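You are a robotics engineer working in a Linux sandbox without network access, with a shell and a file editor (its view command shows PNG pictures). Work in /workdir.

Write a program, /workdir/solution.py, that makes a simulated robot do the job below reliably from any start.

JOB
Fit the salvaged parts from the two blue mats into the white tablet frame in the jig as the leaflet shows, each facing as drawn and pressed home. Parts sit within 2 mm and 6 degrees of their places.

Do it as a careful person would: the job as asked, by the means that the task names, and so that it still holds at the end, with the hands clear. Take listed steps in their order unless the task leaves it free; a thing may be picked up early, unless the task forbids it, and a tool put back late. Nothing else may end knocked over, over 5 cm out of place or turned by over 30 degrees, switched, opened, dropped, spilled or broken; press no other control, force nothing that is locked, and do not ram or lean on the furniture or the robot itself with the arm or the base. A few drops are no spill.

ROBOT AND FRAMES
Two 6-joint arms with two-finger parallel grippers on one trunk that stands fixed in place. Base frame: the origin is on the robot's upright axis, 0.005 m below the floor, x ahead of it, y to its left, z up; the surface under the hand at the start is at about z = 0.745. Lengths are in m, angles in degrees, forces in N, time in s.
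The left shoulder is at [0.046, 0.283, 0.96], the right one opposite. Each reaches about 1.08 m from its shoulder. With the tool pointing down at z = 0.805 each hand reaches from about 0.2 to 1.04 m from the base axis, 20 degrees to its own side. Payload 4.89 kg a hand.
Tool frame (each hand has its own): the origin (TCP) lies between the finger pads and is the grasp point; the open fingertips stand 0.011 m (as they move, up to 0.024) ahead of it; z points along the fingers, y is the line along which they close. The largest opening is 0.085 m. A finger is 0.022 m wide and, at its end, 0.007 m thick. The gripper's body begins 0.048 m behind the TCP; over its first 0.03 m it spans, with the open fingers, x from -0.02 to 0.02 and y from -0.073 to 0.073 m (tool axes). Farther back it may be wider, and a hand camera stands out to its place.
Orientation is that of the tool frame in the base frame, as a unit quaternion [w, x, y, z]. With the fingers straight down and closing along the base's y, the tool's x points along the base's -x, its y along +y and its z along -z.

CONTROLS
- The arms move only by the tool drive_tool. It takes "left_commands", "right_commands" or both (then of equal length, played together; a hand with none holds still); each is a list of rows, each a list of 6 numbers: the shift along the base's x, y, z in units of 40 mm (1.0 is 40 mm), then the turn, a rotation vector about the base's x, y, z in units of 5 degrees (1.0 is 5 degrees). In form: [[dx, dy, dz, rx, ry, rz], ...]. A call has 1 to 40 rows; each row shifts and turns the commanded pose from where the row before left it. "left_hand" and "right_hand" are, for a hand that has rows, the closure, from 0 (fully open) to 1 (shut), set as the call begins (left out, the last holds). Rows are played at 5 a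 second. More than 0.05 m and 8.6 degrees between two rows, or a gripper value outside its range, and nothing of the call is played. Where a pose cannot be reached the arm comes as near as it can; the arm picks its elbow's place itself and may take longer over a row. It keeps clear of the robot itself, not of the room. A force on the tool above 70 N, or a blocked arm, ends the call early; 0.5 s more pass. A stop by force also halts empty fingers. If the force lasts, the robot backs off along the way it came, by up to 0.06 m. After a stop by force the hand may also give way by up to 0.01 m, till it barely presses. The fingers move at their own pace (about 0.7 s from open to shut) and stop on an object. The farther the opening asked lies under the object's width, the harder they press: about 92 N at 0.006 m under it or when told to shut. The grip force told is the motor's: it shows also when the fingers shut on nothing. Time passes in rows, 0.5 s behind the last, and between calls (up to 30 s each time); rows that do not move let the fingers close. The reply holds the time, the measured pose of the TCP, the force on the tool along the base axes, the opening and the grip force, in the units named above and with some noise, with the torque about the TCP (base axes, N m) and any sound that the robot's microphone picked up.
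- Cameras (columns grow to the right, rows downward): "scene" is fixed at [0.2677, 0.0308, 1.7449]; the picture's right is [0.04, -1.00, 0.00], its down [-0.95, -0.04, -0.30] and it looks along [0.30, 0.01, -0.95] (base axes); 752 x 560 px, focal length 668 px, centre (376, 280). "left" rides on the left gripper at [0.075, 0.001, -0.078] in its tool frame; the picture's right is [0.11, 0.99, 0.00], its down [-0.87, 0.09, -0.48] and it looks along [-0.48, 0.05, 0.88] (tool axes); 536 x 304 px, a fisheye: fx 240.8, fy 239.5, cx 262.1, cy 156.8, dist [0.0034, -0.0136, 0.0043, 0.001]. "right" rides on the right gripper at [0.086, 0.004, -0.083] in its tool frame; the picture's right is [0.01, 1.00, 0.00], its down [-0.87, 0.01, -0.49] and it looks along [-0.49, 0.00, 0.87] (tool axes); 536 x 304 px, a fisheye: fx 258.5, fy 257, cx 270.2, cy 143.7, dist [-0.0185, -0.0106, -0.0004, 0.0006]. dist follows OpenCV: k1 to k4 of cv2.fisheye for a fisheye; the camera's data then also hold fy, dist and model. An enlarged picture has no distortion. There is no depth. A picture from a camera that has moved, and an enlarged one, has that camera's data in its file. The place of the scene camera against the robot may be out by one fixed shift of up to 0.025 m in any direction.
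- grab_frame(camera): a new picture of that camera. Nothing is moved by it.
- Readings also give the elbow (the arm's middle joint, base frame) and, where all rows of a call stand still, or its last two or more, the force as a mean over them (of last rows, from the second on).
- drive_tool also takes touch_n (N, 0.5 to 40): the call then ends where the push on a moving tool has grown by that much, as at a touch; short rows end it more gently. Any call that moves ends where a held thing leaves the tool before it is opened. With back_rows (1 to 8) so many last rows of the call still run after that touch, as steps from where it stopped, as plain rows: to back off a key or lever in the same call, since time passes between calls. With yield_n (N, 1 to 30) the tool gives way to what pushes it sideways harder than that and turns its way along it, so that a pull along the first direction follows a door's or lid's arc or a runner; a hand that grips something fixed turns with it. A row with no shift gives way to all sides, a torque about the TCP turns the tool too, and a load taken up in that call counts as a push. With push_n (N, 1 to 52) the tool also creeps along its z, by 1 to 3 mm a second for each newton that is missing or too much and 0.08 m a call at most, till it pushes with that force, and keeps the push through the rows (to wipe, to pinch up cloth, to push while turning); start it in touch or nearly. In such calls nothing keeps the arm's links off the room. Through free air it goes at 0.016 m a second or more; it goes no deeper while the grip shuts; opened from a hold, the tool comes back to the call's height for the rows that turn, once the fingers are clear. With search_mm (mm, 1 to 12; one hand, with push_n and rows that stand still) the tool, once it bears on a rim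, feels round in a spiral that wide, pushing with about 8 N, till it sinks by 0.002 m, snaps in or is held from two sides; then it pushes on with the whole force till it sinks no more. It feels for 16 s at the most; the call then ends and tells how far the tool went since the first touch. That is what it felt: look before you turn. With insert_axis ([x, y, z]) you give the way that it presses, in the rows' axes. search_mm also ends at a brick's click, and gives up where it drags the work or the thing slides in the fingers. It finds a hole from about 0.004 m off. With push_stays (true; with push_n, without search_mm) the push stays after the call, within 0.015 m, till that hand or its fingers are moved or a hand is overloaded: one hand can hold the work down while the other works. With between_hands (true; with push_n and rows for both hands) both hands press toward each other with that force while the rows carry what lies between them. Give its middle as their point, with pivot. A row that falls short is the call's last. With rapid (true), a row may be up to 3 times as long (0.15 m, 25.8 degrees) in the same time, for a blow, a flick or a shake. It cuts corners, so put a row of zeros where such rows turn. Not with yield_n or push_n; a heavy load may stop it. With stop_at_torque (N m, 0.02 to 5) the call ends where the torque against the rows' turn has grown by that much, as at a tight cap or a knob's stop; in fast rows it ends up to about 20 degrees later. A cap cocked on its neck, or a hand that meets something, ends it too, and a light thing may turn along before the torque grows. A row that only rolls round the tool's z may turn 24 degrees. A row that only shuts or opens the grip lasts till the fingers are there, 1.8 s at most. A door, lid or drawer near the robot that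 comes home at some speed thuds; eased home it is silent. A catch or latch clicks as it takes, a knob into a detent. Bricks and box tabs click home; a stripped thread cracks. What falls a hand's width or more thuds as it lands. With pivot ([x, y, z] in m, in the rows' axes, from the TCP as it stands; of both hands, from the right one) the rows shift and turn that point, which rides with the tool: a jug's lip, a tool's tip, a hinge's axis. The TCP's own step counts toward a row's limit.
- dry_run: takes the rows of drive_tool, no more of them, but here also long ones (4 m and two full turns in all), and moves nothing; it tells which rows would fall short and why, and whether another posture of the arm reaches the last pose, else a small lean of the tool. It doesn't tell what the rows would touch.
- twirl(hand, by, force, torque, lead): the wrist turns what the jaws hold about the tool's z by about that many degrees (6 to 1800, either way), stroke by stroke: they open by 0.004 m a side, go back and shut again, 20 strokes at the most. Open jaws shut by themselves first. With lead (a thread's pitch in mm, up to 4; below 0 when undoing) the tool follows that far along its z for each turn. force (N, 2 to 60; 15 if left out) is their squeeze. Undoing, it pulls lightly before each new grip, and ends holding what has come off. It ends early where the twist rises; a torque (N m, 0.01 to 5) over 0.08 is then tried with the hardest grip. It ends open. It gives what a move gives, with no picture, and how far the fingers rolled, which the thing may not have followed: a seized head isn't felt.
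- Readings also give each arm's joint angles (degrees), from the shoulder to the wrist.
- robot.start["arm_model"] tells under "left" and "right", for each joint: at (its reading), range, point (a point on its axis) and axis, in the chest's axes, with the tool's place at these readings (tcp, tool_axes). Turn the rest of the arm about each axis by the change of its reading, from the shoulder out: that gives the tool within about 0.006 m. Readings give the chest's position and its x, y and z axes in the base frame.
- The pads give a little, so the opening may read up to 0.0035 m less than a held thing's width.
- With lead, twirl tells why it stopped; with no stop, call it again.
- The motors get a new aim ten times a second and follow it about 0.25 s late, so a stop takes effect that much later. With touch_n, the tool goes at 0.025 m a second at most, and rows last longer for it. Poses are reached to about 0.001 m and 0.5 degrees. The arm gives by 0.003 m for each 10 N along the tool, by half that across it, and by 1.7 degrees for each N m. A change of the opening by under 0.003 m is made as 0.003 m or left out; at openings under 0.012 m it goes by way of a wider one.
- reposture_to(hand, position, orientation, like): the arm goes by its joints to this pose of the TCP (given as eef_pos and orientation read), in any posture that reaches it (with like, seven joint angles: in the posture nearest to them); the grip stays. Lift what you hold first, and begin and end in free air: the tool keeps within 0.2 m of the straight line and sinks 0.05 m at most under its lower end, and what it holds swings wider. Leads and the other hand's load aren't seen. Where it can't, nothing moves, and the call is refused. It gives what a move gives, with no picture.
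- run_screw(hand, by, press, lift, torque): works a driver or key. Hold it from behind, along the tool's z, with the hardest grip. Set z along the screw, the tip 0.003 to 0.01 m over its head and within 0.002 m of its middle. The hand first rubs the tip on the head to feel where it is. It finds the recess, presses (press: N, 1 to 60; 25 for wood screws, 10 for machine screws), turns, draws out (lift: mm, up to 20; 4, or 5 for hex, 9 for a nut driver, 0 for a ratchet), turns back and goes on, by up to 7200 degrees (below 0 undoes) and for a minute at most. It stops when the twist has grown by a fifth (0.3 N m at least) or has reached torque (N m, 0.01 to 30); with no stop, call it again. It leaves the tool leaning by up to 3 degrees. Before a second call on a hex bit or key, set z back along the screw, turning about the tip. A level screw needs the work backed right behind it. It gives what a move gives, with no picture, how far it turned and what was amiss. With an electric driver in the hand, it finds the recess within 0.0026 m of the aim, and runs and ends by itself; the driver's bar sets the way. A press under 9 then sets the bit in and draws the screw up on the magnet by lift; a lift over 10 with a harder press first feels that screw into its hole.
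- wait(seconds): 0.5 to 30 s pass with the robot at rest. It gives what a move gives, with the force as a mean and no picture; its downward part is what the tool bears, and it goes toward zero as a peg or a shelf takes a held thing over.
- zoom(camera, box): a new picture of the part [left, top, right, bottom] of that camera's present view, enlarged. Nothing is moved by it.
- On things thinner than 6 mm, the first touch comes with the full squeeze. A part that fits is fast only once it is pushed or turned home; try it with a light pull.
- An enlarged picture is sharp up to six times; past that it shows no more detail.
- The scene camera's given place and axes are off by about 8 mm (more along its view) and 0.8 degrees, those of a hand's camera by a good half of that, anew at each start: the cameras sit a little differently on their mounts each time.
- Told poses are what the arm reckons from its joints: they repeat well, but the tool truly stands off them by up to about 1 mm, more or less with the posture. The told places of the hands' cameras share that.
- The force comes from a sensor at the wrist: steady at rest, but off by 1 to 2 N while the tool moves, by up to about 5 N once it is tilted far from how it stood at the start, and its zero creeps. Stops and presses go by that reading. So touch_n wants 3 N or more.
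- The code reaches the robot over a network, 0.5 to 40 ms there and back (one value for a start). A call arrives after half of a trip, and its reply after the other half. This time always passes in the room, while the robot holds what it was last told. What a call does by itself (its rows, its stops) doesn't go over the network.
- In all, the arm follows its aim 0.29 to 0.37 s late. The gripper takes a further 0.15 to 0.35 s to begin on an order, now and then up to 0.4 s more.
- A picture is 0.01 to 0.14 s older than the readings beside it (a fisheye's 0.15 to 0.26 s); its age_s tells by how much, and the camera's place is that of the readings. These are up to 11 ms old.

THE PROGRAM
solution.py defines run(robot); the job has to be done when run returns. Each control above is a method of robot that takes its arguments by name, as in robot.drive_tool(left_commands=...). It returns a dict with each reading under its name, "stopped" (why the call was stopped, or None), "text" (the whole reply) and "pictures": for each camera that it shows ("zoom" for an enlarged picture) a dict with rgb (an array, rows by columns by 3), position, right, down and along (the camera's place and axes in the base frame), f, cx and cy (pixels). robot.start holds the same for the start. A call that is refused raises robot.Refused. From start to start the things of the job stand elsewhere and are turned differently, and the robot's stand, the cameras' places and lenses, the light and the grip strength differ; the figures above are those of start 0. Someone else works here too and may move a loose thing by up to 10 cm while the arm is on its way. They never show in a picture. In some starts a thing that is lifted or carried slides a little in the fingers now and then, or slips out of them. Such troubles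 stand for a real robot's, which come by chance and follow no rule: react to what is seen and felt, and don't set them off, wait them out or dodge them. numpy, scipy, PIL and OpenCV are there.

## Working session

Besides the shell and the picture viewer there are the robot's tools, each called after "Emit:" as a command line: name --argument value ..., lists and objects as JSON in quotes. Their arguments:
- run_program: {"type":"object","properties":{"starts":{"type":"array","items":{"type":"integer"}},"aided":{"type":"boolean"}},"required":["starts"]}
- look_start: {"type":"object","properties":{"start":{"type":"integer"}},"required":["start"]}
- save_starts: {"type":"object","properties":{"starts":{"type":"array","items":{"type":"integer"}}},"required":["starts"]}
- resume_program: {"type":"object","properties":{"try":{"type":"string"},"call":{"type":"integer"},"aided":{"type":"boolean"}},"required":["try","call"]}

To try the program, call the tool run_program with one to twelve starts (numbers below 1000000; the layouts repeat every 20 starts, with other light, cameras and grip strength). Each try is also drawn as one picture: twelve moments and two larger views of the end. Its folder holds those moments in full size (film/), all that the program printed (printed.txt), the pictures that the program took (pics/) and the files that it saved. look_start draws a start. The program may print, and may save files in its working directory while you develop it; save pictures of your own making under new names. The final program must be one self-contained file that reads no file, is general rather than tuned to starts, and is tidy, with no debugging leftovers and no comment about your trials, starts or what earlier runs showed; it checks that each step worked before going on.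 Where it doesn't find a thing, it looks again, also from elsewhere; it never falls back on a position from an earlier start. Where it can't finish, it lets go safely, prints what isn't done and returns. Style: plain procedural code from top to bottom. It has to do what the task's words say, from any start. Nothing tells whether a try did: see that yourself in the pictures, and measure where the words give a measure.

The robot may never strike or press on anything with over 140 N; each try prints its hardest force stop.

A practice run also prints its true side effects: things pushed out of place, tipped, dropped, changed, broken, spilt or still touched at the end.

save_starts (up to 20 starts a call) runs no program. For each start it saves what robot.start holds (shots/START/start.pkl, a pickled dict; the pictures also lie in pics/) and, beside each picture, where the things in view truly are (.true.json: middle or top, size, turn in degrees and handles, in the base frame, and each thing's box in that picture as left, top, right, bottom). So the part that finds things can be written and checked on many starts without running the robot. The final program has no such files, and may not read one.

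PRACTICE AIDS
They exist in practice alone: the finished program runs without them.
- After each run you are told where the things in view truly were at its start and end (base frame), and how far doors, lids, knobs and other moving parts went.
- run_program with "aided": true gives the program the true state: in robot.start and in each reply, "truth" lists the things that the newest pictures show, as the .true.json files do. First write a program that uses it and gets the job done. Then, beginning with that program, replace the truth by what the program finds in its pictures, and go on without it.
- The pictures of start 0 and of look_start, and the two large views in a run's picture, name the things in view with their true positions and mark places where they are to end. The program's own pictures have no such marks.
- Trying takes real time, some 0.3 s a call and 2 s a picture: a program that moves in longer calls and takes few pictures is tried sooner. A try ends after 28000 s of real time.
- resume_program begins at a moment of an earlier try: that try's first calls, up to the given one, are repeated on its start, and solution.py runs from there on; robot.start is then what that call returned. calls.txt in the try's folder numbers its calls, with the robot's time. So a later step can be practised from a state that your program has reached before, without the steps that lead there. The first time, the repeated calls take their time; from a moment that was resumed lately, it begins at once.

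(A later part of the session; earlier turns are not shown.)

Emit:
run_program --starts '[100,102,105,108,111]' --aided true

```text
start 100: the program ran to its end; ended at 3449 s after 1891 calls; force stops 0; side effects: none; picture: runs/022_start100/film.png
truly, at the start (base frame, m): flat tablet battery middle [0.741, 0.346, 0.758], turned 109.0 degrees; flat tablet battery middle [0.739, 0.238, 0.758], turned -87.0 degrees; black tablet speaker middle [0.564, 0.373, 0.758], turned 97.0 degrees; black tablet speaker middle [0.555, 0.302, 0.758], turned 67.0 degrees; green main board middle [0.638, 0.292, 0.758], turned 69.0 degrees; teal charging board middle [0.71, -0.238, 0.758], turned -89.0 degrees; long shield can middle [0.639, -0.236, 0.758], turned 138.0 degrees; square shield can middle [0.642, -0.303, 0.758], turned -76.0 degrees; orange flex link middle [0.567, -0.257, 0.758], turned -81.0 degrees; white headphone jack middle [0.502, -0.267, 0.759], turned -81.0 degrees; gold aerial block middle [0.656, -0.363, 0.758], turned -81.0 degrees; camera module middle [0.579, -0.349, 0.76], turned 106.0 degrees; red buzzer motor middle [0.51, -0.342, 0.759], turned 126.0 degrees; narrow blue board middle [0.725, -0.338, 0.758], turned 90.0 degrees; grey side key middle [0.548, 0.236, 0.758], turned -92.0 degrees; blue parts mat middle [0.659, 0.295, 0.75], turned -95.0 degrees
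truly, at the end (base frame, m): flat tablet battery middle [0.701, 0.045, 0.761], turned -93.0 degrees; flat tablet battery middle [0.696, -0.035, 0.761], turned -93.0 degrees; black tablet speaker middle [0.669, 0.107, 0.761], turned -93.0 degrees; black tablet speaker middle [0.665, -0.095, 0.761], turned 87.0 degrees; green main board middle [0.624, 0.022, 0.761], turned -93.0 degrees; teal charging board middle [0.618, -0.071, 0.76], turned -94.0 degrees; long shield can middle [0.626, 0.059, 0.763], turned 87.0 degrees; square shield can middle [0.624, 0.022, 0.763], turned -94.0 degrees; orange flex link middle [0.62, -0.044, 0.763], turned 86.0 degrees; white headphone jack middle [0.625, 0.11, 0.761], turned -93.0 degrees; gold aerial block middle [0.713, 0.095, 0.76], turned 87.0 degrees; red buzzer motor middle [0.69, 0.009, 0.761], turned -6.0 degrees; narrow blue board middle [0.74, -0.092, 0.76], turned -93.0 degrees; grey side key middle [0.729, 0.121, 0.762], turned 87.0 degrees; white battery middle [0.566, -0.509, 0.758], turned -93.0 degrees; blue charging lead middle [0.557, 0.509, 0.747]
Trying again: dev drop.
Trying again: the fingers did not get the charging board.
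Trying again: the fingers did not get the charging board.
Trying again: dev drop.
Trying again: dev drop.
Trying again: dev drop.
Trying again: dev drop.
Trying again: the fingers did not get the flex link.
Trying again: dev drop.
Trying again: dev drop.
Trying again: the fingers did not get the side key.
Trying again: the camera module is not where it was.
Trying again: the fingers did not get the camera module.
Trying again: dev drop.
Trying again: the buzzer motor is not where it was.
Trying again: dev drop.
Trying again: dev drop.
Trying again: dev drop.
Trying again: the fingers did not get the speaker.
Trying again: dev drop.
Trying again: dev drop.
All 15 parts are fitted.

start 102: the program ran to its end; ended at 3803 s after 2145 calls; force stops 0; side effects: none; picture: runs/022_start102/film.png
truly, at the start (base frame, m): flat tablet battery middle [0.661, 0.379, 0.747], turned -53.0 degrees; flat tablet battery middle [0.677, 0.278, 0.747], turned -94.0 degrees; black tablet speaker middle [0.489, 0.359, 0.747], turned -64.0 degrees; black tablet speaker middle [0.698, -0.255, 0.748], turned -17.0 degrees; green main board middle [0.57, 0.305, 0.747], turned 100.0 degrees; teal charging board middle [0.498, 0.295, 0.746], turned 174.0 degrees; long shield can middle [0.616, -0.253, 0.746], turned -86.0 degrees; square shield can middle [0.628, -0.321, 0.746], turned -97.0 degrees; orange flex link middle [0.551, -0.276, 0.746], turned -85.0 degrees; white headphone jack middle [0.48, -0.28, 0.748], turned -108.0 degrees; gold aerial block middle [0.636, -0.378, 0.747], turned -83.0 degrees; camera module middle [0.487, -0.362, 0.748], turned -91.0 degrees; red buzzer motor middle [0.559, -0.367, 0.748], turned 97.0 degrees; narrow blue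 board middle [0.709, -0.35, 0.747], turned -83.0 degrees; grey side key middle [0.507, 0.237, 0.748], turned -80.0 degrees; white battery middle [0.554, -0.553, 0.747], turned -79.0 degrees
truly, at the end (base frame, m): flat tablet battery middle [0.628, -0.037, 0.754], turned -75.0 degrees; flat tablet battery middle [0.641, 0.173, 0.743], turned -77.0 degrees; black tablet speaker middle [0.554, 0.095, 0.754], turned -75.0 degrees; black tablet speaker middle [0.617, -0.107, 0.754], turned -75.0 degrees; green main board middle [0.537, -0.004, 0.754], turned -75.0 degrees; teal charging board middle [0.562, -0.099, 0.753], turned -75.0 degrees; long shield can middle [0.527, 0.033, 0.757], turned -77.0 degrees; square shield can middle [0.537, -0.004, 0.756], turned 13.0 degrees; orange flex link middle [0.555, -0.071, 0.757], turned -75.0 degrees; white headphone jack middle [0.509, 0.084, 0.755], turned -75.0 degrees; gold aerial block middle [0.602, 0.098, 0.754], turned -75.0 degrees; camera module middle [0.636, 0.114, 0.755], turned -75.0 degrees; red buzzer motor middle [0.662, -0.095, 0.754], turned 105.0 degrees; narrow blue board middle [0.69, -0.079, 0.753], turned -75.0 degrees; grey side key middle [0.609, 0.129, 0.755], turned -76.0 degrees; blue charging lead middle [0.497, 0.5, 0.736]
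Trying again: dev drop.
Trying again: dev drop.
Trying again: dev drop.
Trying again: dev drop.
Trying again: dev drop.
Trying again: dev drop.
Trying again: the frame is not to be seen.
Trying again: the frame is not to be seen.
Trying again: the frame is not to be seen.
Trying again: the frame is not to be seen.
Trying again: the frame is not to be seen.
Trying again: the frame is not to be seen.
Trying again: the frame is not to be seen.
Trying again: the frame is not to be seen.
Trying again: the frame is not to be seen.
Trying again: the frame is not to be seen.
Trying again: the frame is not to be seen.
Trying again: the frame is not to be seen.
Trying again: the frame is not to be seen.
Trying again: the frame is not to be seen.
Trying again: dev drop.
Trying again: dev drop.
Trying again: dev drop.
Trying again: dev drop.
Trying again: dev drop.
Trying again: dev drop.
Trying again: dev drop.
Trying again: dev drop.
Trying again: the fingers did not get the battery.
Trying again: the fingers did not get the battery.
Trying again: the fingers did not get the battery.
Trying again: the fingers did not get the battery.
Trying again: the fingers did not get the battery.
Trying again: the fingers did not get the battery.
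Trying again: the fingers did not get the battery.
Trying again: the fingers did not get the battery.
Trying again: the fingers did not get the battery.
Trying again: the fingers did not get the battery.
Trying again: the fingers did not get the battery.
Trying again: the fingers did not get the battery.
Trying again: the fingers did not get the battery.
Trying again: the fingers did not get the battery.
Trying again: the fingers did not get the battery.
Trying again: the fingers did not get the battery.
Trying again: the fingers did not get the battery.
Trying again: dev drop.
Trying again: the fingers did not get the battery.
Trying again: the fingers did not get the battery.
All 15 parts are fitted.

start 105: the program ran to its end; ended at 6605 s after 3557 calls; force stops 3, the hardest at 96 N; side effects: none; picture: runs/022_start105/film.png
truly, at the start (base frame, m): flat tablet battery middle [0.566, 0.415, 0.756], turned 76.0 degrees; flat tablet battery middle [0.579, 0.322, 0.756], turned -78.0 degrees; black tablet speaker middle [0.392, 0.405, 0.756], turned -53.0 degrees; black tablet speaker middle [0.599, -0.192, 0.756], turned 10.0 degrees; green main board middle [0.47, 0.352, 0.756], turned 92.0 degrees; teal charging board middle [0.394, 0.357, 0.755], turned 15.0 degrees; long shield can middle [0.526, -0.19, 0.754], turned -76.0 degrees; square shield can middle [0.533, -0.246, 0.754], turned -112.0 degrees; orange flex link middle [0.46, -0.202, 0.754], turned -110.0 degrees; white headphone jack middle [0.4, -0.215, 0.756], turned -83.0 degrees; gold aerial block middle [0.542, -0.306, 0.755], turned -83.0 degrees; camera module middle [0.472, -0.292, 0.756], turned -83.0 degrees; red buzzer motor middle [0.408, -0.285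, 0.756], turned -83.0 degrees; narrow blue board middle [0.607, -0.281, 0.755], turned -83.0 degrees; grey side key middle [0.399, 0.294, 0.757], turned -86.0 degrees; blue parts mat middle [0.501, -0.251, 0.748], turned -83.0 degrees
truly, at the end (base frame, m): flat tablet battery middle [0.58, 0.082, 0.758], turned -89.0 degrees; flat tablet battery middle [0.581, 0.002, 0.758], turned -89.0 degrees; black tablet speaker middle [0.544, 0.141, 0.758], turned -89.0 degrees; black tablet speaker middle [0.554, -0.06, 0.758], turned -89.0 degrees; green main board middle [0.505, 0.053, 0.758], turned -89.0 degrees; teal charging board middle [0.506, -0.039, 0.757], turned -89.0 degrees; long shield can middle [0.504, 0.091, 0.76], turned 90.0 degrees; square shield can middle [0.579, 0.042, 0.757], turned -9.0 degrees; orange flex link middle [0.506, -0.012, 0.76], turned 91.0 degrees; white headphone jack middle [0.5, 0.141, 0.758], turned -89.0 degrees; gold aerial block middle [0.589, 0.132, 0.757], turned 91.0 degrees; camera module middle [0.624, 0.139, 0.759], turned -89.0 degrees; red buzzer motor middle [0.576, 0.039, 0.761], turned -95.0 degrees; narrow blue board middle [0.628, -0.051, 0.757], turned -90.0 degrees; grey side key middle [0.601, 0.168, 0.756], turned 90.0 degrees; white battery middle [0.457, -0.51, 0.755], turned -64.0 degrees
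Trying again: dev drop.
Trying again: dev drop.
Trying again: the fingers did not get the main board.
Trying again: the fingers did not get the main board.
Trying again: the fingers did not get the main board.
Trying again: dev drop.
Trying again: the fingers did not get the square shield can.
Trying again: the fingers did not get the square shield can.
Trying again: the fingers did not get the square shield can.
Trying again: dev drop.
Trying again: dev drop.
Trying again: dev drop.
Trying again: the fingers did not get the headphone jack.
Trying again: the fingers did not get the headphone jack.
Trying again: the side key is not where it was.
Trying again: dev drop.
Trying again: the fingers did not get the side key.
Trying again: the fingers did not get the side key.
Trying again: the fingers did not get the side key.
Trying again: the fingers did not get the side key.
Trying again: the fingers did not get the side key.
Trying again: the fingers did not get the side key.
Trying again: the fingers did not get the side key.
Trying again: the fingers did not get the side key.
Trying again: the fingers did not get the side key.
Trying again: the fingers did not get the side key.
Trying again: the fingers did not get the side key.
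Trying again: the fingers did not get the side key.
Trying again: dev drop.
Trying again: dev drop.
Trying again: dev drop.
Trying again: dev drop.
Trying again: dev drop.
Trying again: dev drop.
Trying again: dev drop.
Trying again: dev drop.
Trying again: the fingers did not get the battery.
Trying again: the fingers did not get the battery.
Trying again: the fingers did not get the battery.
Trying again: the fingers did not get the battery.
All 15 parts are fitted.

start 108: the program ran to its end; ended at 4549 s after 2207 calls; force stops 1, the hardest at 70 N; side effects: none; picture: runs/022_start108/film.png
truly, at the start (base frame, m): flat tablet battery middle [0.798, 0.175, 0.747], turned 97.0 degrees; flat tablet battery middle [0.793, 0.08, 0.747], turned 71.0 degrees; black tablet speaker middle [0.603, 0.21, 0.747], turned 60.0 degrees; black tablet speaker middle [0.77, -0.35, 0.747], turned 1.0 degrees; green main board middle [0.678, 0.135, 0.747], turned -86.0 degrees; teal charging board middle [0.595, 0.142, 0.746], turned 171.0 degrees; long shield can middle [0.712, -0.339, 0.746], turned 103.0 degrees; square shield can middle [0.7, -0.399, 0.746], turned 102.0 degrees; orange flex link middle [0.643, -0.339, 0.746], turned -96.0 degrees; white headphone jack middle [0.583, -0.333, 0.748], turned -117.0 degrees; gold aerial block middle [0.691, -0.459, 0.747], turned -95.0 degrees; camera module middle [0.635, -0.431, 0.748], turned 81.0 degrees; red buzzer motor middle [0.574, -0.41, 0.747], turned -96.0 degrees; narrow blue board middle [0.762, -0.451, 0.746], turned -96.0 degrees; grey side key middle [0.591, 0.087, 0.747], turned 90.0 degrees; white battery middle [0.582, -0.612, 0.748], turned -105.0 degrees
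truly, at the end (base frame, m): flat tablet battery middle [0.733, -0.113, 0.75], turned -96.0 degrees; flat tablet battery middle [0.725, -0.194, 0.75], turned -96.0 degrees; black tablet speaker middle [0.691, -0.253, 0.751], turned 84.0 degrees; black tablet speaker middle [0.704, -0.049, 0.751], turned 84.0 degrees; green main board middle [0.654, -0.133, 0.75], turned -96.0 degrees; teal charging board middle [0.645, -0.227, 0.75], turned -95.0 degrees; long shield can middle [0.658, -0.095, 0.753], turned 84.0 degrees; square shield can middle [0.654, -0.133, 0.753], turned -96.0 degrees; orange flex link middle [0.648, -0.199, 0.753], turned -97.0 degrees; white headphone jack middle [0.659, -0.044, 0.751], turned -96.0 degrees; gold aerial block middle [0.748, -0.063, 0.75], turned 84.0 degrees; camera module middle [0.784, -0.06, 0.751], turned -6.0 degrees; red buzzer motor middle [0.641, -0.309, 0.741], turned -178.0 degrees; narrow blue board middle [0.767, -0.253, 0.75], turned -96.0 degrees; grey side key middle [0.765, -0.037, 0.751], turned 84.0 degrees; white battery middle [0.582, -0.612, 0.748], turned -105.0 degrees
Trying again: dev drop.
Trying again: dev drop.
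Trying again: the fingers did not get the main board.
Trying again: the fingers did not get the main board.
Trying again: dev drop.
Trying again: dev drop.
Trying again: the fingers did not get the long shield can.
Trying again: the fingers did not get the long shield can.
Trying again: the fingers did not get the long shield can.
Trying again: the fingers did not get the long shield can.
Trying again: the fingers did not get the long shield can.
Trying again: dev drop.
Trying again: the fingers did not get the flex link.
Trying again: the fingers did not get the flex link.
Trying again: the fingers did not get the flex link.
Trying again: dev drop.
Trying again: dev drop.
Trying again: dev drop.
Trying again: dev drop.
Trying again: dev drop.
Trying again: the left arm was stopped: stopped in row 9 (left hand): the force on the tool passed its limit at 70 N (the readings are from after the stop); the commanded pose is now the measured one.
Trying again: the right arm was stopped: stopped in row 5 (right hand): the held thing left the tool; the commanded pose is now the measured one.
Trying again: dev drop.
Trying again: dev drop.
Trying again: dev drop.
Trying again: the fingers did not get the speaker.
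Trying again: the speaker slipped out on the way.
Trying again: dev drop.
Trying again: dev drop.
Trying again: the right arm was stopped: stopped in row 9 (right hand): the held thing left the tool; the commanded pose is now the measured one.
Trying again: the fingers did not get the battery.
Trying again: the fingers did not get the battery.
Trying again: the battery is not where it was.
Trying again: the fingers did not get the battery.
Trying again: the fingers did not get the battery.
Trying again: the fingers did not get the battery.
All 15 parts are fitted.

start 111: the program ran to its end; ended at 14536 s after 6726 calls; force stops 1, the hardest at 82 N; side effects: tb frame on the floor; tb main on the floor; tb charge on the floor; tb shield square on the floor; tb motor on the floor; tb frame was pushed out of place; picture: runs/022_start111/film.png
truly, at the start (base frame, m): flat tablet battery middle [0.59, 0.574, 0.745], turned -100.0 degrees; flat tablet battery middle [0.618, 0.487, 0.745], turned 109.0 degrees; black tablet speaker middle [0.411, 0.532, 0.746], turned -47.0 degrees; black tablet speaker middle [0.725, -0.063, 0.746], turned -8.0 degrees; green main board middle [0.505, 0.488, 0.745], turned 75.0 degrees; teal charging board middle [0.426, 0.468, 0.745], turned -168.0 degrees; long shield can middle [0.654, -0.039, 0.744], turned -129.0 degrees; square shield can middle [0.649, -0.106, 0.744], turned -118.0 degrees; orange flex link middle [0.581, -0.048, 0.744], turned -91.0 degrees; white headphone jack middle [0.522, -0.04, 0.746], turned -96.0 degrees; gold aerial block middle [0.641, -0.163, 0.745], turned -96.0 degrees; camera module middle [0.573, -0.132, 0.746], turned -111.0 degrees; red buzzer motor middle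 [0.509, -0.115, 0.746], turned -110.0 degrees; narrow blue board middle [0.712, -0.157, 0.745], turned 89.0 degrees; grey side key middle [0.443, 0.412, 0.746], turned 139.0 degrees; blue parts mat middle [0.613, -0.099, 0.738], turned -96.0 degrees
truly, at the end (base frame, m): 
een.
Trying again: the frame is not to be seen.
Trying again: the frame is not to be seen.
Trying again: the frame is not to be seen.
Trying again: the frame is not to be seen.
Trying again: dev drop.
Trying again: the frame is not to be seen.
Trying again: the frame is not to be seen.
Trying again: the frame is not to be seen.
Trying again: the frame is not to be seen.
Trying again: the frame is not to be seen.
Trying again: the frame is not to be seen.
Trying again: the frame is not to be seen.
Trying again: the frame is not to be seen.
Trying again: the fingers did not get the speaker.
Trying again: the frame is not to be seen.
Trying again: the frame is not to be seen.
Trying again: the speaker is not where it was.
Trying again: the frame is not to be seen.
Trying again: the frame is not to be seen.
Trying again: the frame is not to be seen.
Trying again: the frame is not to be seen.
Trying again: dev drop.
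Trying again: the fingers did not get the battery.
Trying again: the fingers did not get the battery.
Trying again: the fingers did not get the battery.
Trying again: the fingers did not get the battery.
Trying again: the fingers did not get the battery.
Trying again: the fingers did not get the battery.
Trying again: the fingers did not get the battery.
Trying again: the fingers did not get the battery.
Trying again: the frame is not to be seen.
Trying again: the frame is not to be seen.
Trying again: the frame is not to be seen.
Trying again: the frame is not to be seen.
Trying again: the frame is not to be seen.
Trying again: the frame is not to be seen.
Trying again: the frame is not to be seen.
Trying again: the frame is not to be seen.
Trying again: the frame is not to be seen.
Trying again: dev drop.
Trying again: the frame is not to be seen.
Trying again: the frame is not to be seen.
Trying again: the frame is not to be seen.
Trying again: the frame is not to be seen.
Trying again: the frame is not to be seen.
Trying again: the frame is not to be seen.
Trying again: the frame is not to be seen.
Trying again: the frame is not to be seen.
Trying again: the frame is not to be seen.
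Trying again: the frame is not to be seen.
Trying again: the frame is not to be seen.
Trying again: the frame is not to be seen.
Trying again: the frame is not to be seen.
Trying again: the frame is not to be seen.
Trying again: the frame is not to be seen.
Trying again: the frame is not to be seen.
Trying again: the frame is not to be seen.
All 15 parts are fitted.
```

```bash
cd /workdir/dev && python3 sm.py ../runs/022_start100 ../runs/022_start102 | cut -c1-230
```

```text
../runs/022_start100

  52 chargi r g18/3.7 DROP c93 c78 c66 c61 e0:54 e0:57 e0:17 e0:20 e0:20 e0:15 {19° 160,-7,-5 e1} 
    85 r0>seat(0,0,180,0 c13) q0.54 q0.00 t-5.5 g0/3.3 w-2.9 MISS c86 c78 c64 c59 e0:87 e0:82 {0° 175,-84,-12 e0} 
    106 r0>seat(0,0,90,0 c11) g0/-7.3 w-2.7 MISS c87 c79 c65 c57 e0:87 e0:81 {0° 175,-84,-12 e1} 
    127 r0>seat(0,0,180,0 c14) g18/2.7 L1.1 *snap P51 
 171 main   l g18/4.0 DROP c82 c75 c56 c40 e0:84 e0:85 {8° -261,-40,-2 e1} 
    196 l0>seat(-51,0,0,0 c7) g18/3.8 L6.1 *snap P26 
 237 square r g18/3.1 DROP c93 c91 c63 c56 e0:94 e0:94 {0° 137,-39,-0 e0} 
    262 r0>seat(-0,-7,90,25 c17) g18/-2.1 *snap L0.5 
 291 long   r g18/2.8 DROP c92 c70 c68 c68 e0:96 e0:96 {0° 237,-21,-1 e1} 
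    316 r0>seat(0,0,90,0 c13) g18/2.8 L1.5 *snap P2 
 350 flex   r g16/4.7 DROP c86 c79 c74 c59 e0:91 e0:94 {0° 239,-95,-7 e1} 
    375 r0>seat(10,-0,180,25 c14) g0/-1.7 w-2.6 MISS c96 c96 c93 c91 e0:0 e1:24 e0:89 e0:94 {0° 239,-96,-7 e0} 
    396 r0>seat(-0,-10,90,25 c18) g19/-2.2 h0.9(-0.1,-1.4) *snap L1.1 
 421 headph r g40/2.9 DROP c94 c93 c87 c62 e0:0 e2:88 e2:81 {180° 51,-147,-10 e1} 
    448 l2>bay(0,0,0,0 c13) g40/3.1 e2:97 e2:97 {180° -0,15,3 e0} 
    472 TIP2 g19/-0.6 e0:92 e0:92 {0° 12,17,3 e0} 
    498 l0>seat(0,0,180,0 c8) g41/3.3 L1.1 *snap P7 
 534 side   l g24/3.3 DROP c94 c59 c54 c41 e1:90 e1:96 {90° -214,-140,-7 e0} 
    555 l1>bay(-1,0,0,25 c33) g0/-3.4 w-2.1 MISS c94 c58 c50 c40 e1:87 e1:88 {90° -214,-140,-7 e1} 
    572 l1>bay(0,0,-90,0 c42) g15/5.0 e1:88 e1:87 {90° -0,15,3 e1} 
    591 TIP1 g19/3.7 e0:95 e0:96 {0° 2,16,3 e1} 
    616 l0>seat(0,0,90,0 c8) g61/3.9 L3.4 *snap P5 *pop 
 643 camera r q0.09 GONE c12 c12 c12 c10 e1:32 e1:30 e1:50 e1:31 e1:66 e1:59 e0:0 e0:0 {180° 362,-97,-6 e267} 
    666 r1>bay(-6,0,0,25 c21) g0/-2.4 w-1.3 MISS c77 c72 c68 c63 e1:28 e1:28 e1:28 e1:29 e0:0 S0.55 e0:42 e0:41 S0.24 S0.19 S0.14 S0.21 S0.00 S0.34 e0:52 e0:48 S0.35 e0:24 S0.37 e0:40 e0:44 S0.00 S0.43 e0:40 e0:43 S0.32 e0:22 S0.4
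 824 aerial r g18/4.1 DROP c96 c92 c80 c58 e0:0 e0:85 e0:91 {0° 35,21,2 e1} 
    851 l0>seat(0,0,180,0 c8) g18/2.9 L1.0 *snap P13 
 889 buzzer r q0.00 GONE c72 c70 c70 c70 e0:0 e0:0 e0:0 e0:0 e1:56 e1:82 {90° 356,-157,-2 e1} 
    908 r1>bay(0,0,0,0 c13) q0.60 g26/18.6 w2.2 e1:79 e1:65 c97 c95 c74 c69 e1:60 e1:68 e0:0 e0:0 e0:0 e1:69 e1:65 e0:0 {90° 1,17,7 e1} 
    952 TIP1 g21/6.2 e2:90 e2:91 {180° 13,17,3 e1} 
    973 r2>bay(0,0,0,0 c13) t3.1 g14/4.5 e2:91 e2:89 {180° 0,15,3 e0} 
    997 l2>bay(0,0,0,0 c13) t3.4 g14/4.6 e2:91 e2:89 {180° -0,16,3 e1} 
    1020 l2>bay(0,0,0,0 c13) g14/4.6 e2:91 e2:89 {180° 1,16,3 e1} 
    1043 l2>bay(0,0,0,0 c13) g14/4.5 e2:91 e2:90 {180° 1,15,3 e1} 
    1066 l2>bay(0,0,0,0 c13) g14/4.6 e2:91 e2:89 {180° -0,16,3 e1} 
    1089 l2>bay(0,0,0,0 c13) g14/3.0 e2:91 e2:89 {180° -0,16,3 e0} 
    1112 l2>bay(0,0,0,0 c13) t3.5 g13/4.9 e2:91 e2:89 {180° 1,15,3 e1} 
    1135 l2>bay(0,0,0,0 c13) t3.8 g14/4.5 e2:91 e2:89 {180° -0,16,3 e1} 
    1158 l2>bay(0,0,0,0 c13) g14/4.7 e2:91 e2:89 {180° -0,16,3 e1} 
    1181 l2>bay(0,0,0,0 c13) t4.4 g15/3.7 e2:91 e2:89 {180° 0,15,3 e1} 
    1204 l2>bay(0,0,0,0 c13) t3.3 g14/3.3 e2:91 e2:90 {180° -0,16,3 e1} 
    1227 l2>bay(0,0,0,0 c13) t1.6 g14/4.6 e2:91 e2:89 {180° -0,16,3 e1} 
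    1250 l2>bay(0,0,0,0 c13) g14/4.2 e2:91 e2:89 {180° -0,16,3 e1} 
    1273 l2>bay(0,0,0,0 c13) t3.5 g14/3.4 e2:91 e2:89 {180° -0,16,3 e1} 
    1296 TIP2 g11/-1.1 GAVEUP Traceback (most recent call last): 
1319 narrow r g18/3.3 DROP c92 c92 c92 c91 e1:25 e1:36 e1:24 e2:30 e2:33 e0:7 e0:27 S0.82 e0:82 e0:82 {0° 276,65,-7 e1} 
    1367 r0>seat(0,0,90,0 c13) g18/2.9 L1.9 *snap P17 
1405 speake l g19/3.2 DROP c95 c92 c70 c67 e0:97 e0:92 {0° -162,-42,-11 e0} 
    1430 l0>seat(0,0,180,0 c7) g18/3.4 L1.0 P50 flat0.1 
1480 speake l g18/3.5 DROP c95 c94 c87 c69 e0:96 e0:95 {3° -74,-61,7 e1} 
    1505 r0>seat(0,0,180,0 c8) g2/1.5 w-4.9 MISS c94 c94 c79 c77 e0:0 e0:87 e0:90 {12° -75,-58,6 e1} 
    1530 l0>bay(-0,-9,-90,25 c20) g18/2.5 e0:83 e0:85 {12° -16,14,7 e0} 
    1553 l0>bay(0,0,-90,0 c15) g16/10.7 e0:77 e0:74 c100 c100 c100 c100 e0:0 e0:0 e0:0 e0:0 e0:74 e0:74 e0:0 {15° 1,16,8 e0} 
    1591 r0>seat(0,0,180,0 c8) g17/9.4 h0.3(-0.1,0.4) s0.5(0.3,-7.4) L7.7 P50 flat2.4 R[-1.9 -1.2 -6] e0:97 e0:98 {3° 100,-8,4 e1} 
    1642 r0>seat(0,0,180,0 c8) g16/3.6 L0.8 P53 flat0.1 
1693 batter l g18/3.9 DROP c80 c79 c74 c69 e0:0 e0:3 e0:94 e0:93 {0° -237,35,5 e0} 
    1722 l0>seat(0,0,90,0 c7) g17/3.9 L5.5 P51 flat0.3 
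1772 batter l g15/4.0 DROP c89 c74 c68 c68 e0:0 e0:0 e0:87 e0:86 {1° -17,26,7 e1} 
    1801 r0>seat(0,0,90,0 c8) g18/4.6 L4.3 R[0.1 1.6 -0] e0:90 e0:90 {1° 40,22,3 e1} 
    1828 r0>seat(0,21,90,0 c14) g19/3.1 L-0.1 P52 flat0.2 real 3829.655 cpu 877.627 
../runs/022_start102

  51 chargi l g16/9.2 DROP c83 c77 c64 c58 e0:84 e0:77 e0:8 e0:8 e0:84 e0:78 e0:8 {0° -46,-54,1 e1} 
    82 r0>seat(10,-0,180,25 c15) g18/-1.4 L1.2 *snap P13 
 116 main   l g16/4.8 DROP c72 c71 c68 c60 e0:0 e0:0 e0:84 e0:85 {3° -84,4,5 e0} 
    145 l0>seat(-53,0,0,0 c12) g16/1.2 L1.2 *snap P14 
 182 square r g15/9.1 DROP c98 c98 c98 c95 e0:97 e0:97 {0° 298,-50,-13 e1} 
    203 r0>seat(-0,-7,90,25 c16) g17/-2.6 h0.6(-0.1,0.2) L1.0 *snap P12 
 235 long   r g18/9.3 DROP c92 c78 c75 c62 e0:0 e0:95 e0:89 {8° 98,-27,3 e1} 
    258 r0>seat(-10,0,0,25 c16) g14/0.0 h0.5(-0.4,0.2) L3.1 *snap P26 
 296 flex   r g16/3.8 DROP c92 c81 c72 c66 e0:89 e0:84 {0° 153,-81,-16 e0} 
    321 r0>bay(-0,-10,-90,0 c18) g16/3.3 e0:86 e0:86 {0° 1,15,1 e1} 
    341 r0>seat(0,0,90,0 c9) g18/3.0 h0.6(-0.1,-0.3) *snap L1.4 
 371 headph r g47/3.2 DROP c91 c90 c79 c41 e0:0 e0:82 e0:74 e0:0 e0:3 e0:0 {0° -8,-97,-15 e1} 
    404 l0>seat(-0,-8,90,25 c50) q0.38 g18/0.7 L1.2 q0.42 e2:96 e0:91 {0° -105,-62,4 e1} 
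    431 l0>seat(-10,0,0,25 c10) g47/2.3 L1.3 q0.40 e2:96 e0:88 {0° -105,-63,4 e0} 
    461 l0>seat(-10,0,0,25 c10) g14/2.0 L0.8 q0.41 e2:96 e0:93 {0° -105,-62,4 e1} 
    491 l0>seat(0,0,0,0 c8) *snap g46/3.2 F0.14(-0.4,-0.0,0.2) FA the frame is not to be seen c100 c100 c100 c100 e0:0 e0:0 e0:0 e0:0 e0:0 S0.35 e0:43 e0:89 {0° -106,-63,3 e0} 
    538 l0>seat(-8,0,0,25 c10) g47/1.1 F0.14(-0.3,1.1,-0.1) FA the frame is not to be seen c90 c80 c73 c48 e0:0 e0:0 e2:92 e0:90 {0° -105,-63,3 e1} 
    574 l0>seat(-10,0,0,25 c11) g47/1.1 F0.14(-1.6,0.8,-0.0) FA the frame is not to be seen c90 c82 c77 c39 e0:0 e0:0 e2:91 e0:90 {0° -105,-62,3 e0} 
    610 l0>seat(-10,0,0,25 c10) g25/1.2 F0.18(-2.8,1.0,-0.0) FA the frame is not to be seen c91 c82 c77 c50 e0:0 e0:0 e2:94 e0:90 {0° -104,-63,3 e1} 
    646 l0>seat(-10,0,0,25 c10) g22/1.1 F0.12(0.1,0.3,0.0) FA the frame is not to be seen c90 c88 c70 c68 e0:0 e0:0 e2:96 e0:92 {0° -105,-63,3 e1} 
    682 l0>seat(-10,0,0,25 c11) g46/1.1 F0.18(-1.7,1.1,0.0) FA the frame is not to be seen c90 c87 c76 c45 e0:0 e0:0 e2:94 e0:89 {0° -105,-62,3 e1} 
    718 l0>seat(-10,0,0,25 c10) g47/1.1 F0.13(-2.9,0.2,-0.0) FA the frame is not to be seen c91 c79 c74 c59 e0:0 e0:0 e2:92 e0:87 {0° -105,-63,3 e0} 
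    754 l0>seat(-10,0,0,25 c11) g22/0.9 F0.12(-0.4,2.3,0.5) FA the frame is not to be seen c96 c88 c71 c52 e0:0 e0:0 e2:96 e0:87 {0° -105,-63,3 e1} 
    790 l0>seat(-8,0,0,25 c10) g23/1.0 F0.09(-0.4,2.0,0.1) FA the frame is not to be seen c93 c77 c76 c74 e0:0 e0:0 e2:96 e0:91 {0° -105,-62,3 e1} 
    826 l0>seat(-8,0,0,25 c10) g47/0.9 F0.11(-0.1,1.4,-0.2) FA the frame is not to be seen c90 c83 c76 c42 e0:0 e0:0 e2:96 e0:89 {0° -106,-63,3 e0} 
    862 l0>seat(-10,0,0,25 c11) g23/1.3 F0.12(-2.9,0.6,-0.1) FA the frame is not to be seen c100 c100 c100 c100 e1:23 e2:21 e0:0 e1:20 e0:0 S0.37 e0:43 e0:89 {0° -105,-63,3 e0} 
    909 l0>seat(-10,0,0,25 c10) g47/0.8 F0.19(-2.1,0.9,0.1) FA the frame is not to be seen c100 c100 c100 c100 e2:22 e2:20 e0:0 e0:0 e0:0 S0.34 e0:43 e0:90 {0° -104,-63,3 e0} 
    956 l0>seat(-10,0,0,25 c10) g23/1.0 F0.13(-2.5,0.7,-0.1) FA the frame is not to be seen c90 c79 c75 c46 e0:0 e0:0 e2:95 e0:93 {0° -105,-63,3 e0} 
    992 l0>seat(-10,0,0,25 c11) g46/1.1 F0.16(-2.5,2.3,0.1) FA the frame is not to be seen GAVEUP Traceback (most recent call last): 
1018 side   l g30/3.7 DROP c94 c77 c69 c62 e0:90 e0:97 {0° -241,-15,-11 e2} 
    1039 l0>seat(-0,-1,90,25 c13) g29/-1.7 *snap L-1.6 
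1064 camera r g35/4.4 DROP c96 c87 c72 c71 e0:96 e0:81 {0° 196,-121,-15 e1} 
    1089 r0>seat(0,0,0,0 c8) g33/4.2 L-2.4 *snap P21 
1126 aerial r g15/4.5 DROP c97 c96 c82 c67 e2:96 e2:96 {180° 288,-47,-12 e1} 
    1151 r2>bay(0,0,0,0 c12) g29/3.4 e2:94 e2:94 {180° 1,16,1 e1} 
    1175 TIP2 t1.6 g14/-2.0 e1:91 e1:97 {90° 5,15,6 e0} 
    1201 TIP1 g16/12.0 e0:82 e0:93 {0° 5,15,1 e1} 
    1222 l0>seat(0,0,0,0 c7) g15/3.4 L-0.2 *snap P1 
1258 buzzer r g20/3.8 DROP c100 c94 c67 c62 e2:96 e2:95 {180° 261,-78,-11 e1} 
    1283 r2>bay(0,0,0,0 c12) g20/4.6 e2:96 e2:97 {180° -0,15,2 e1} 
    1307 TIP2 t1.8 g18/-0.8 e1:86 e1:88 {90° 5,14,6 e1} 
    1333 TIP1 g18/9.1 e0:92 e0:94 {0° 9,14,2 e1} 
    1354 r0>seat(0,0,0,0 c7) g20/4.6 L1.2 *snap P21 
1391 narrow r g12/9.4 DROP c90 c86 c69 c66 e1:93 e1:90 {90° 245,48,-9 e1} 
    1412 r1>bay(-7,0,0,0 c15) g74/11.6 e1:89 e1:89 {90° -1,15,5 e1} 
    1432 TIP1 q0.62 g20/8.6 e0:84 e0:93 {0° 4,15,1 e1} 
    1454 r0>seat(0,0,90,0 c12) g16/3.0 L2.0 *snap P2 
1491 speake l g18/3.3 DROP c97 c96 c96 c96 e0:0 e0:0 e0:0 e0:0 e0:0 S0.17 S0.31 e0:64 e0:57 S0.96 e0:97 e0:97 {0° -189,-18,-15 e0} 
    1549 l0>seat(0,0,0,0 c6) g19/3.5 L0.7 P52 flat0.2 
1600 speake r g14/3.2 DROP c97 c88 c82 c76 e0:98 e0:98 {0° 170,8,-15 e1} 
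    1625 r0>seat(0,0,0,0 c6) g18/4.1 L1.6 P53 flat-0.0 
1676 batter l g18/3.5 DROP c90 c88 c74 c74 e0:0 e0:86 e0:83 {11° -153,90,-9 e0} 
    1703 l0>seat(0,33,90,0 c15) g2/-0.7 w-2.3 MISS c89 c88 c78 c72 e0:0 e0:86 e0:83 {11° -153,90,-9 e0} 
    1722 l0>seat(0,33,90,0 c23) g2/-0.9 w-2.3 MISS c90 c88 c74 c74 e0:0 e0:85 e0:83 {11° -153,90,-9 e0} 
    1741 l0>seat(0,43,-90,25 c27) g2/-7.8 w-2.3 MISS c90 c88 c75 c73 e0:0 e0:86 e0:83 {11° -153,90,-9 e0} 
    1760 l0>seat(0,23,90,25 c28) g2/-5.4 w-2.3 MISS c90 c88 c75 c74 e0:0 e0:85 e0:83 {11° -153,90,-9 e0} 
    1779 l0>seat(0,54,-90,25 c31) g2/-7.4 w-2.3 MISS c89 c88 c78 c72 e0:0 e0:87 e0:84 {11° -153,90,-9 e0} 
    1798 l0>seat(0,54,-90,25 c38) q0.60 g2/-6.7 w-2.3 MISS c89 c88 c78 c71 e0:0 e0:87 e0:83 {11° -154,90,-9 e1} 
    1817 l0>seat(0,33,90,0 c39) g2/-1.6 w-2.3 MISS c90 c88 c75 c74 e0:0 e0:86 e0:83 {11° -154,90,-9 e1} 
    1836 l0>seat(0,23,90,25 c41) g1/-6.0 w-2.3 MISS c90 c88 c76 c73 e0:0 e0:88 e0:83 {11° -154,90,-9 e1} 
    1855 l0>seat(0,43,-90,25 c44) g2/-7.0 w-2.3 MISS c89 c89 c78 c71 e0:0 e0:87 e0:84 {11° -154,90,-9 e1} 
    1874 l0>seat(0,23,90,25 c48) g1/-5.9 w-2.3 MISS c90 c88 c76 c74 e0:0 e0:87 e0:83 {11° -154,90,-9 e1} 
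    1893 l0>seat(0,54,-90,25 c50) g2/-7.0 w-2.3 MISS c89 c89 c78 c72 e0:0 e0:88 e0:83 {11° -154,90,-9 e1} 
    1912 l0>seat(0,33,90,0 c54) g2/-1.5 w-2.3 MISS c90 c88 c76 c73 e0:0 e0:90 e0:82 {11° -154,90,-9 e1} 
    1931 l0>seat(0,43,-90,25 c58) q0.61 g2/-9.3 w-2.3 MISS c89 c89 c79 c72 e0:87 e0:83 {11° -155,89,-9 e0} 
    1948 l0>seat(0,23,90,25 c57) g2/-5.5 w-2.3 MISS c89 c88 c78 c73 e0:87 e0:83 {11° -155,89,-9 e1} 
    1965 l0>seat(0,54,-90,25 c59) g0/-5.4 w-2.3 MISS c90 c89 c77 c75 e0:0 e0:89 e0:84 {11° -155,89,-9 e0} 
    1984 l0>seat(0,23,90,25 c61) g2/-7.6 w-2.3 MISS c90 c89 c76 c74 e0:0 e0:88 e0:84 {11° -155,89,-9 e1} 
    2003 l0>seat(0,33,90,0 c64) g2/-1.1 w-3.2 MISS GAVEUP Traceback (most recent call last): 
    2016 l0>seat(0,0,90,0 c7) g15/3.5 DROP c74 c67 c61 c54 e0:93 e0:94 {8° -331,154,-5 e1} 
    2041 l0>seat(0,0,90,0 c9) g0/3.9 w-3.2 MISS c75 c67 c62 c58 e0:92 e0:93 {8° -329,155,-5 e1} 
    2063 l0>seat(0,0,90,0 c14) g0/4.0 w-4.4 MISS c76 c68 c64 c57 e0:92 e0:93 {7° -326,156,-6 e1} 
    2084 l0>seat(-0,-43,90,25 c20) g22/6.3 h0.6(0.9,-1.4) L7.7 P52 flat0.4 real 4080.757 cpu 885.036 
```

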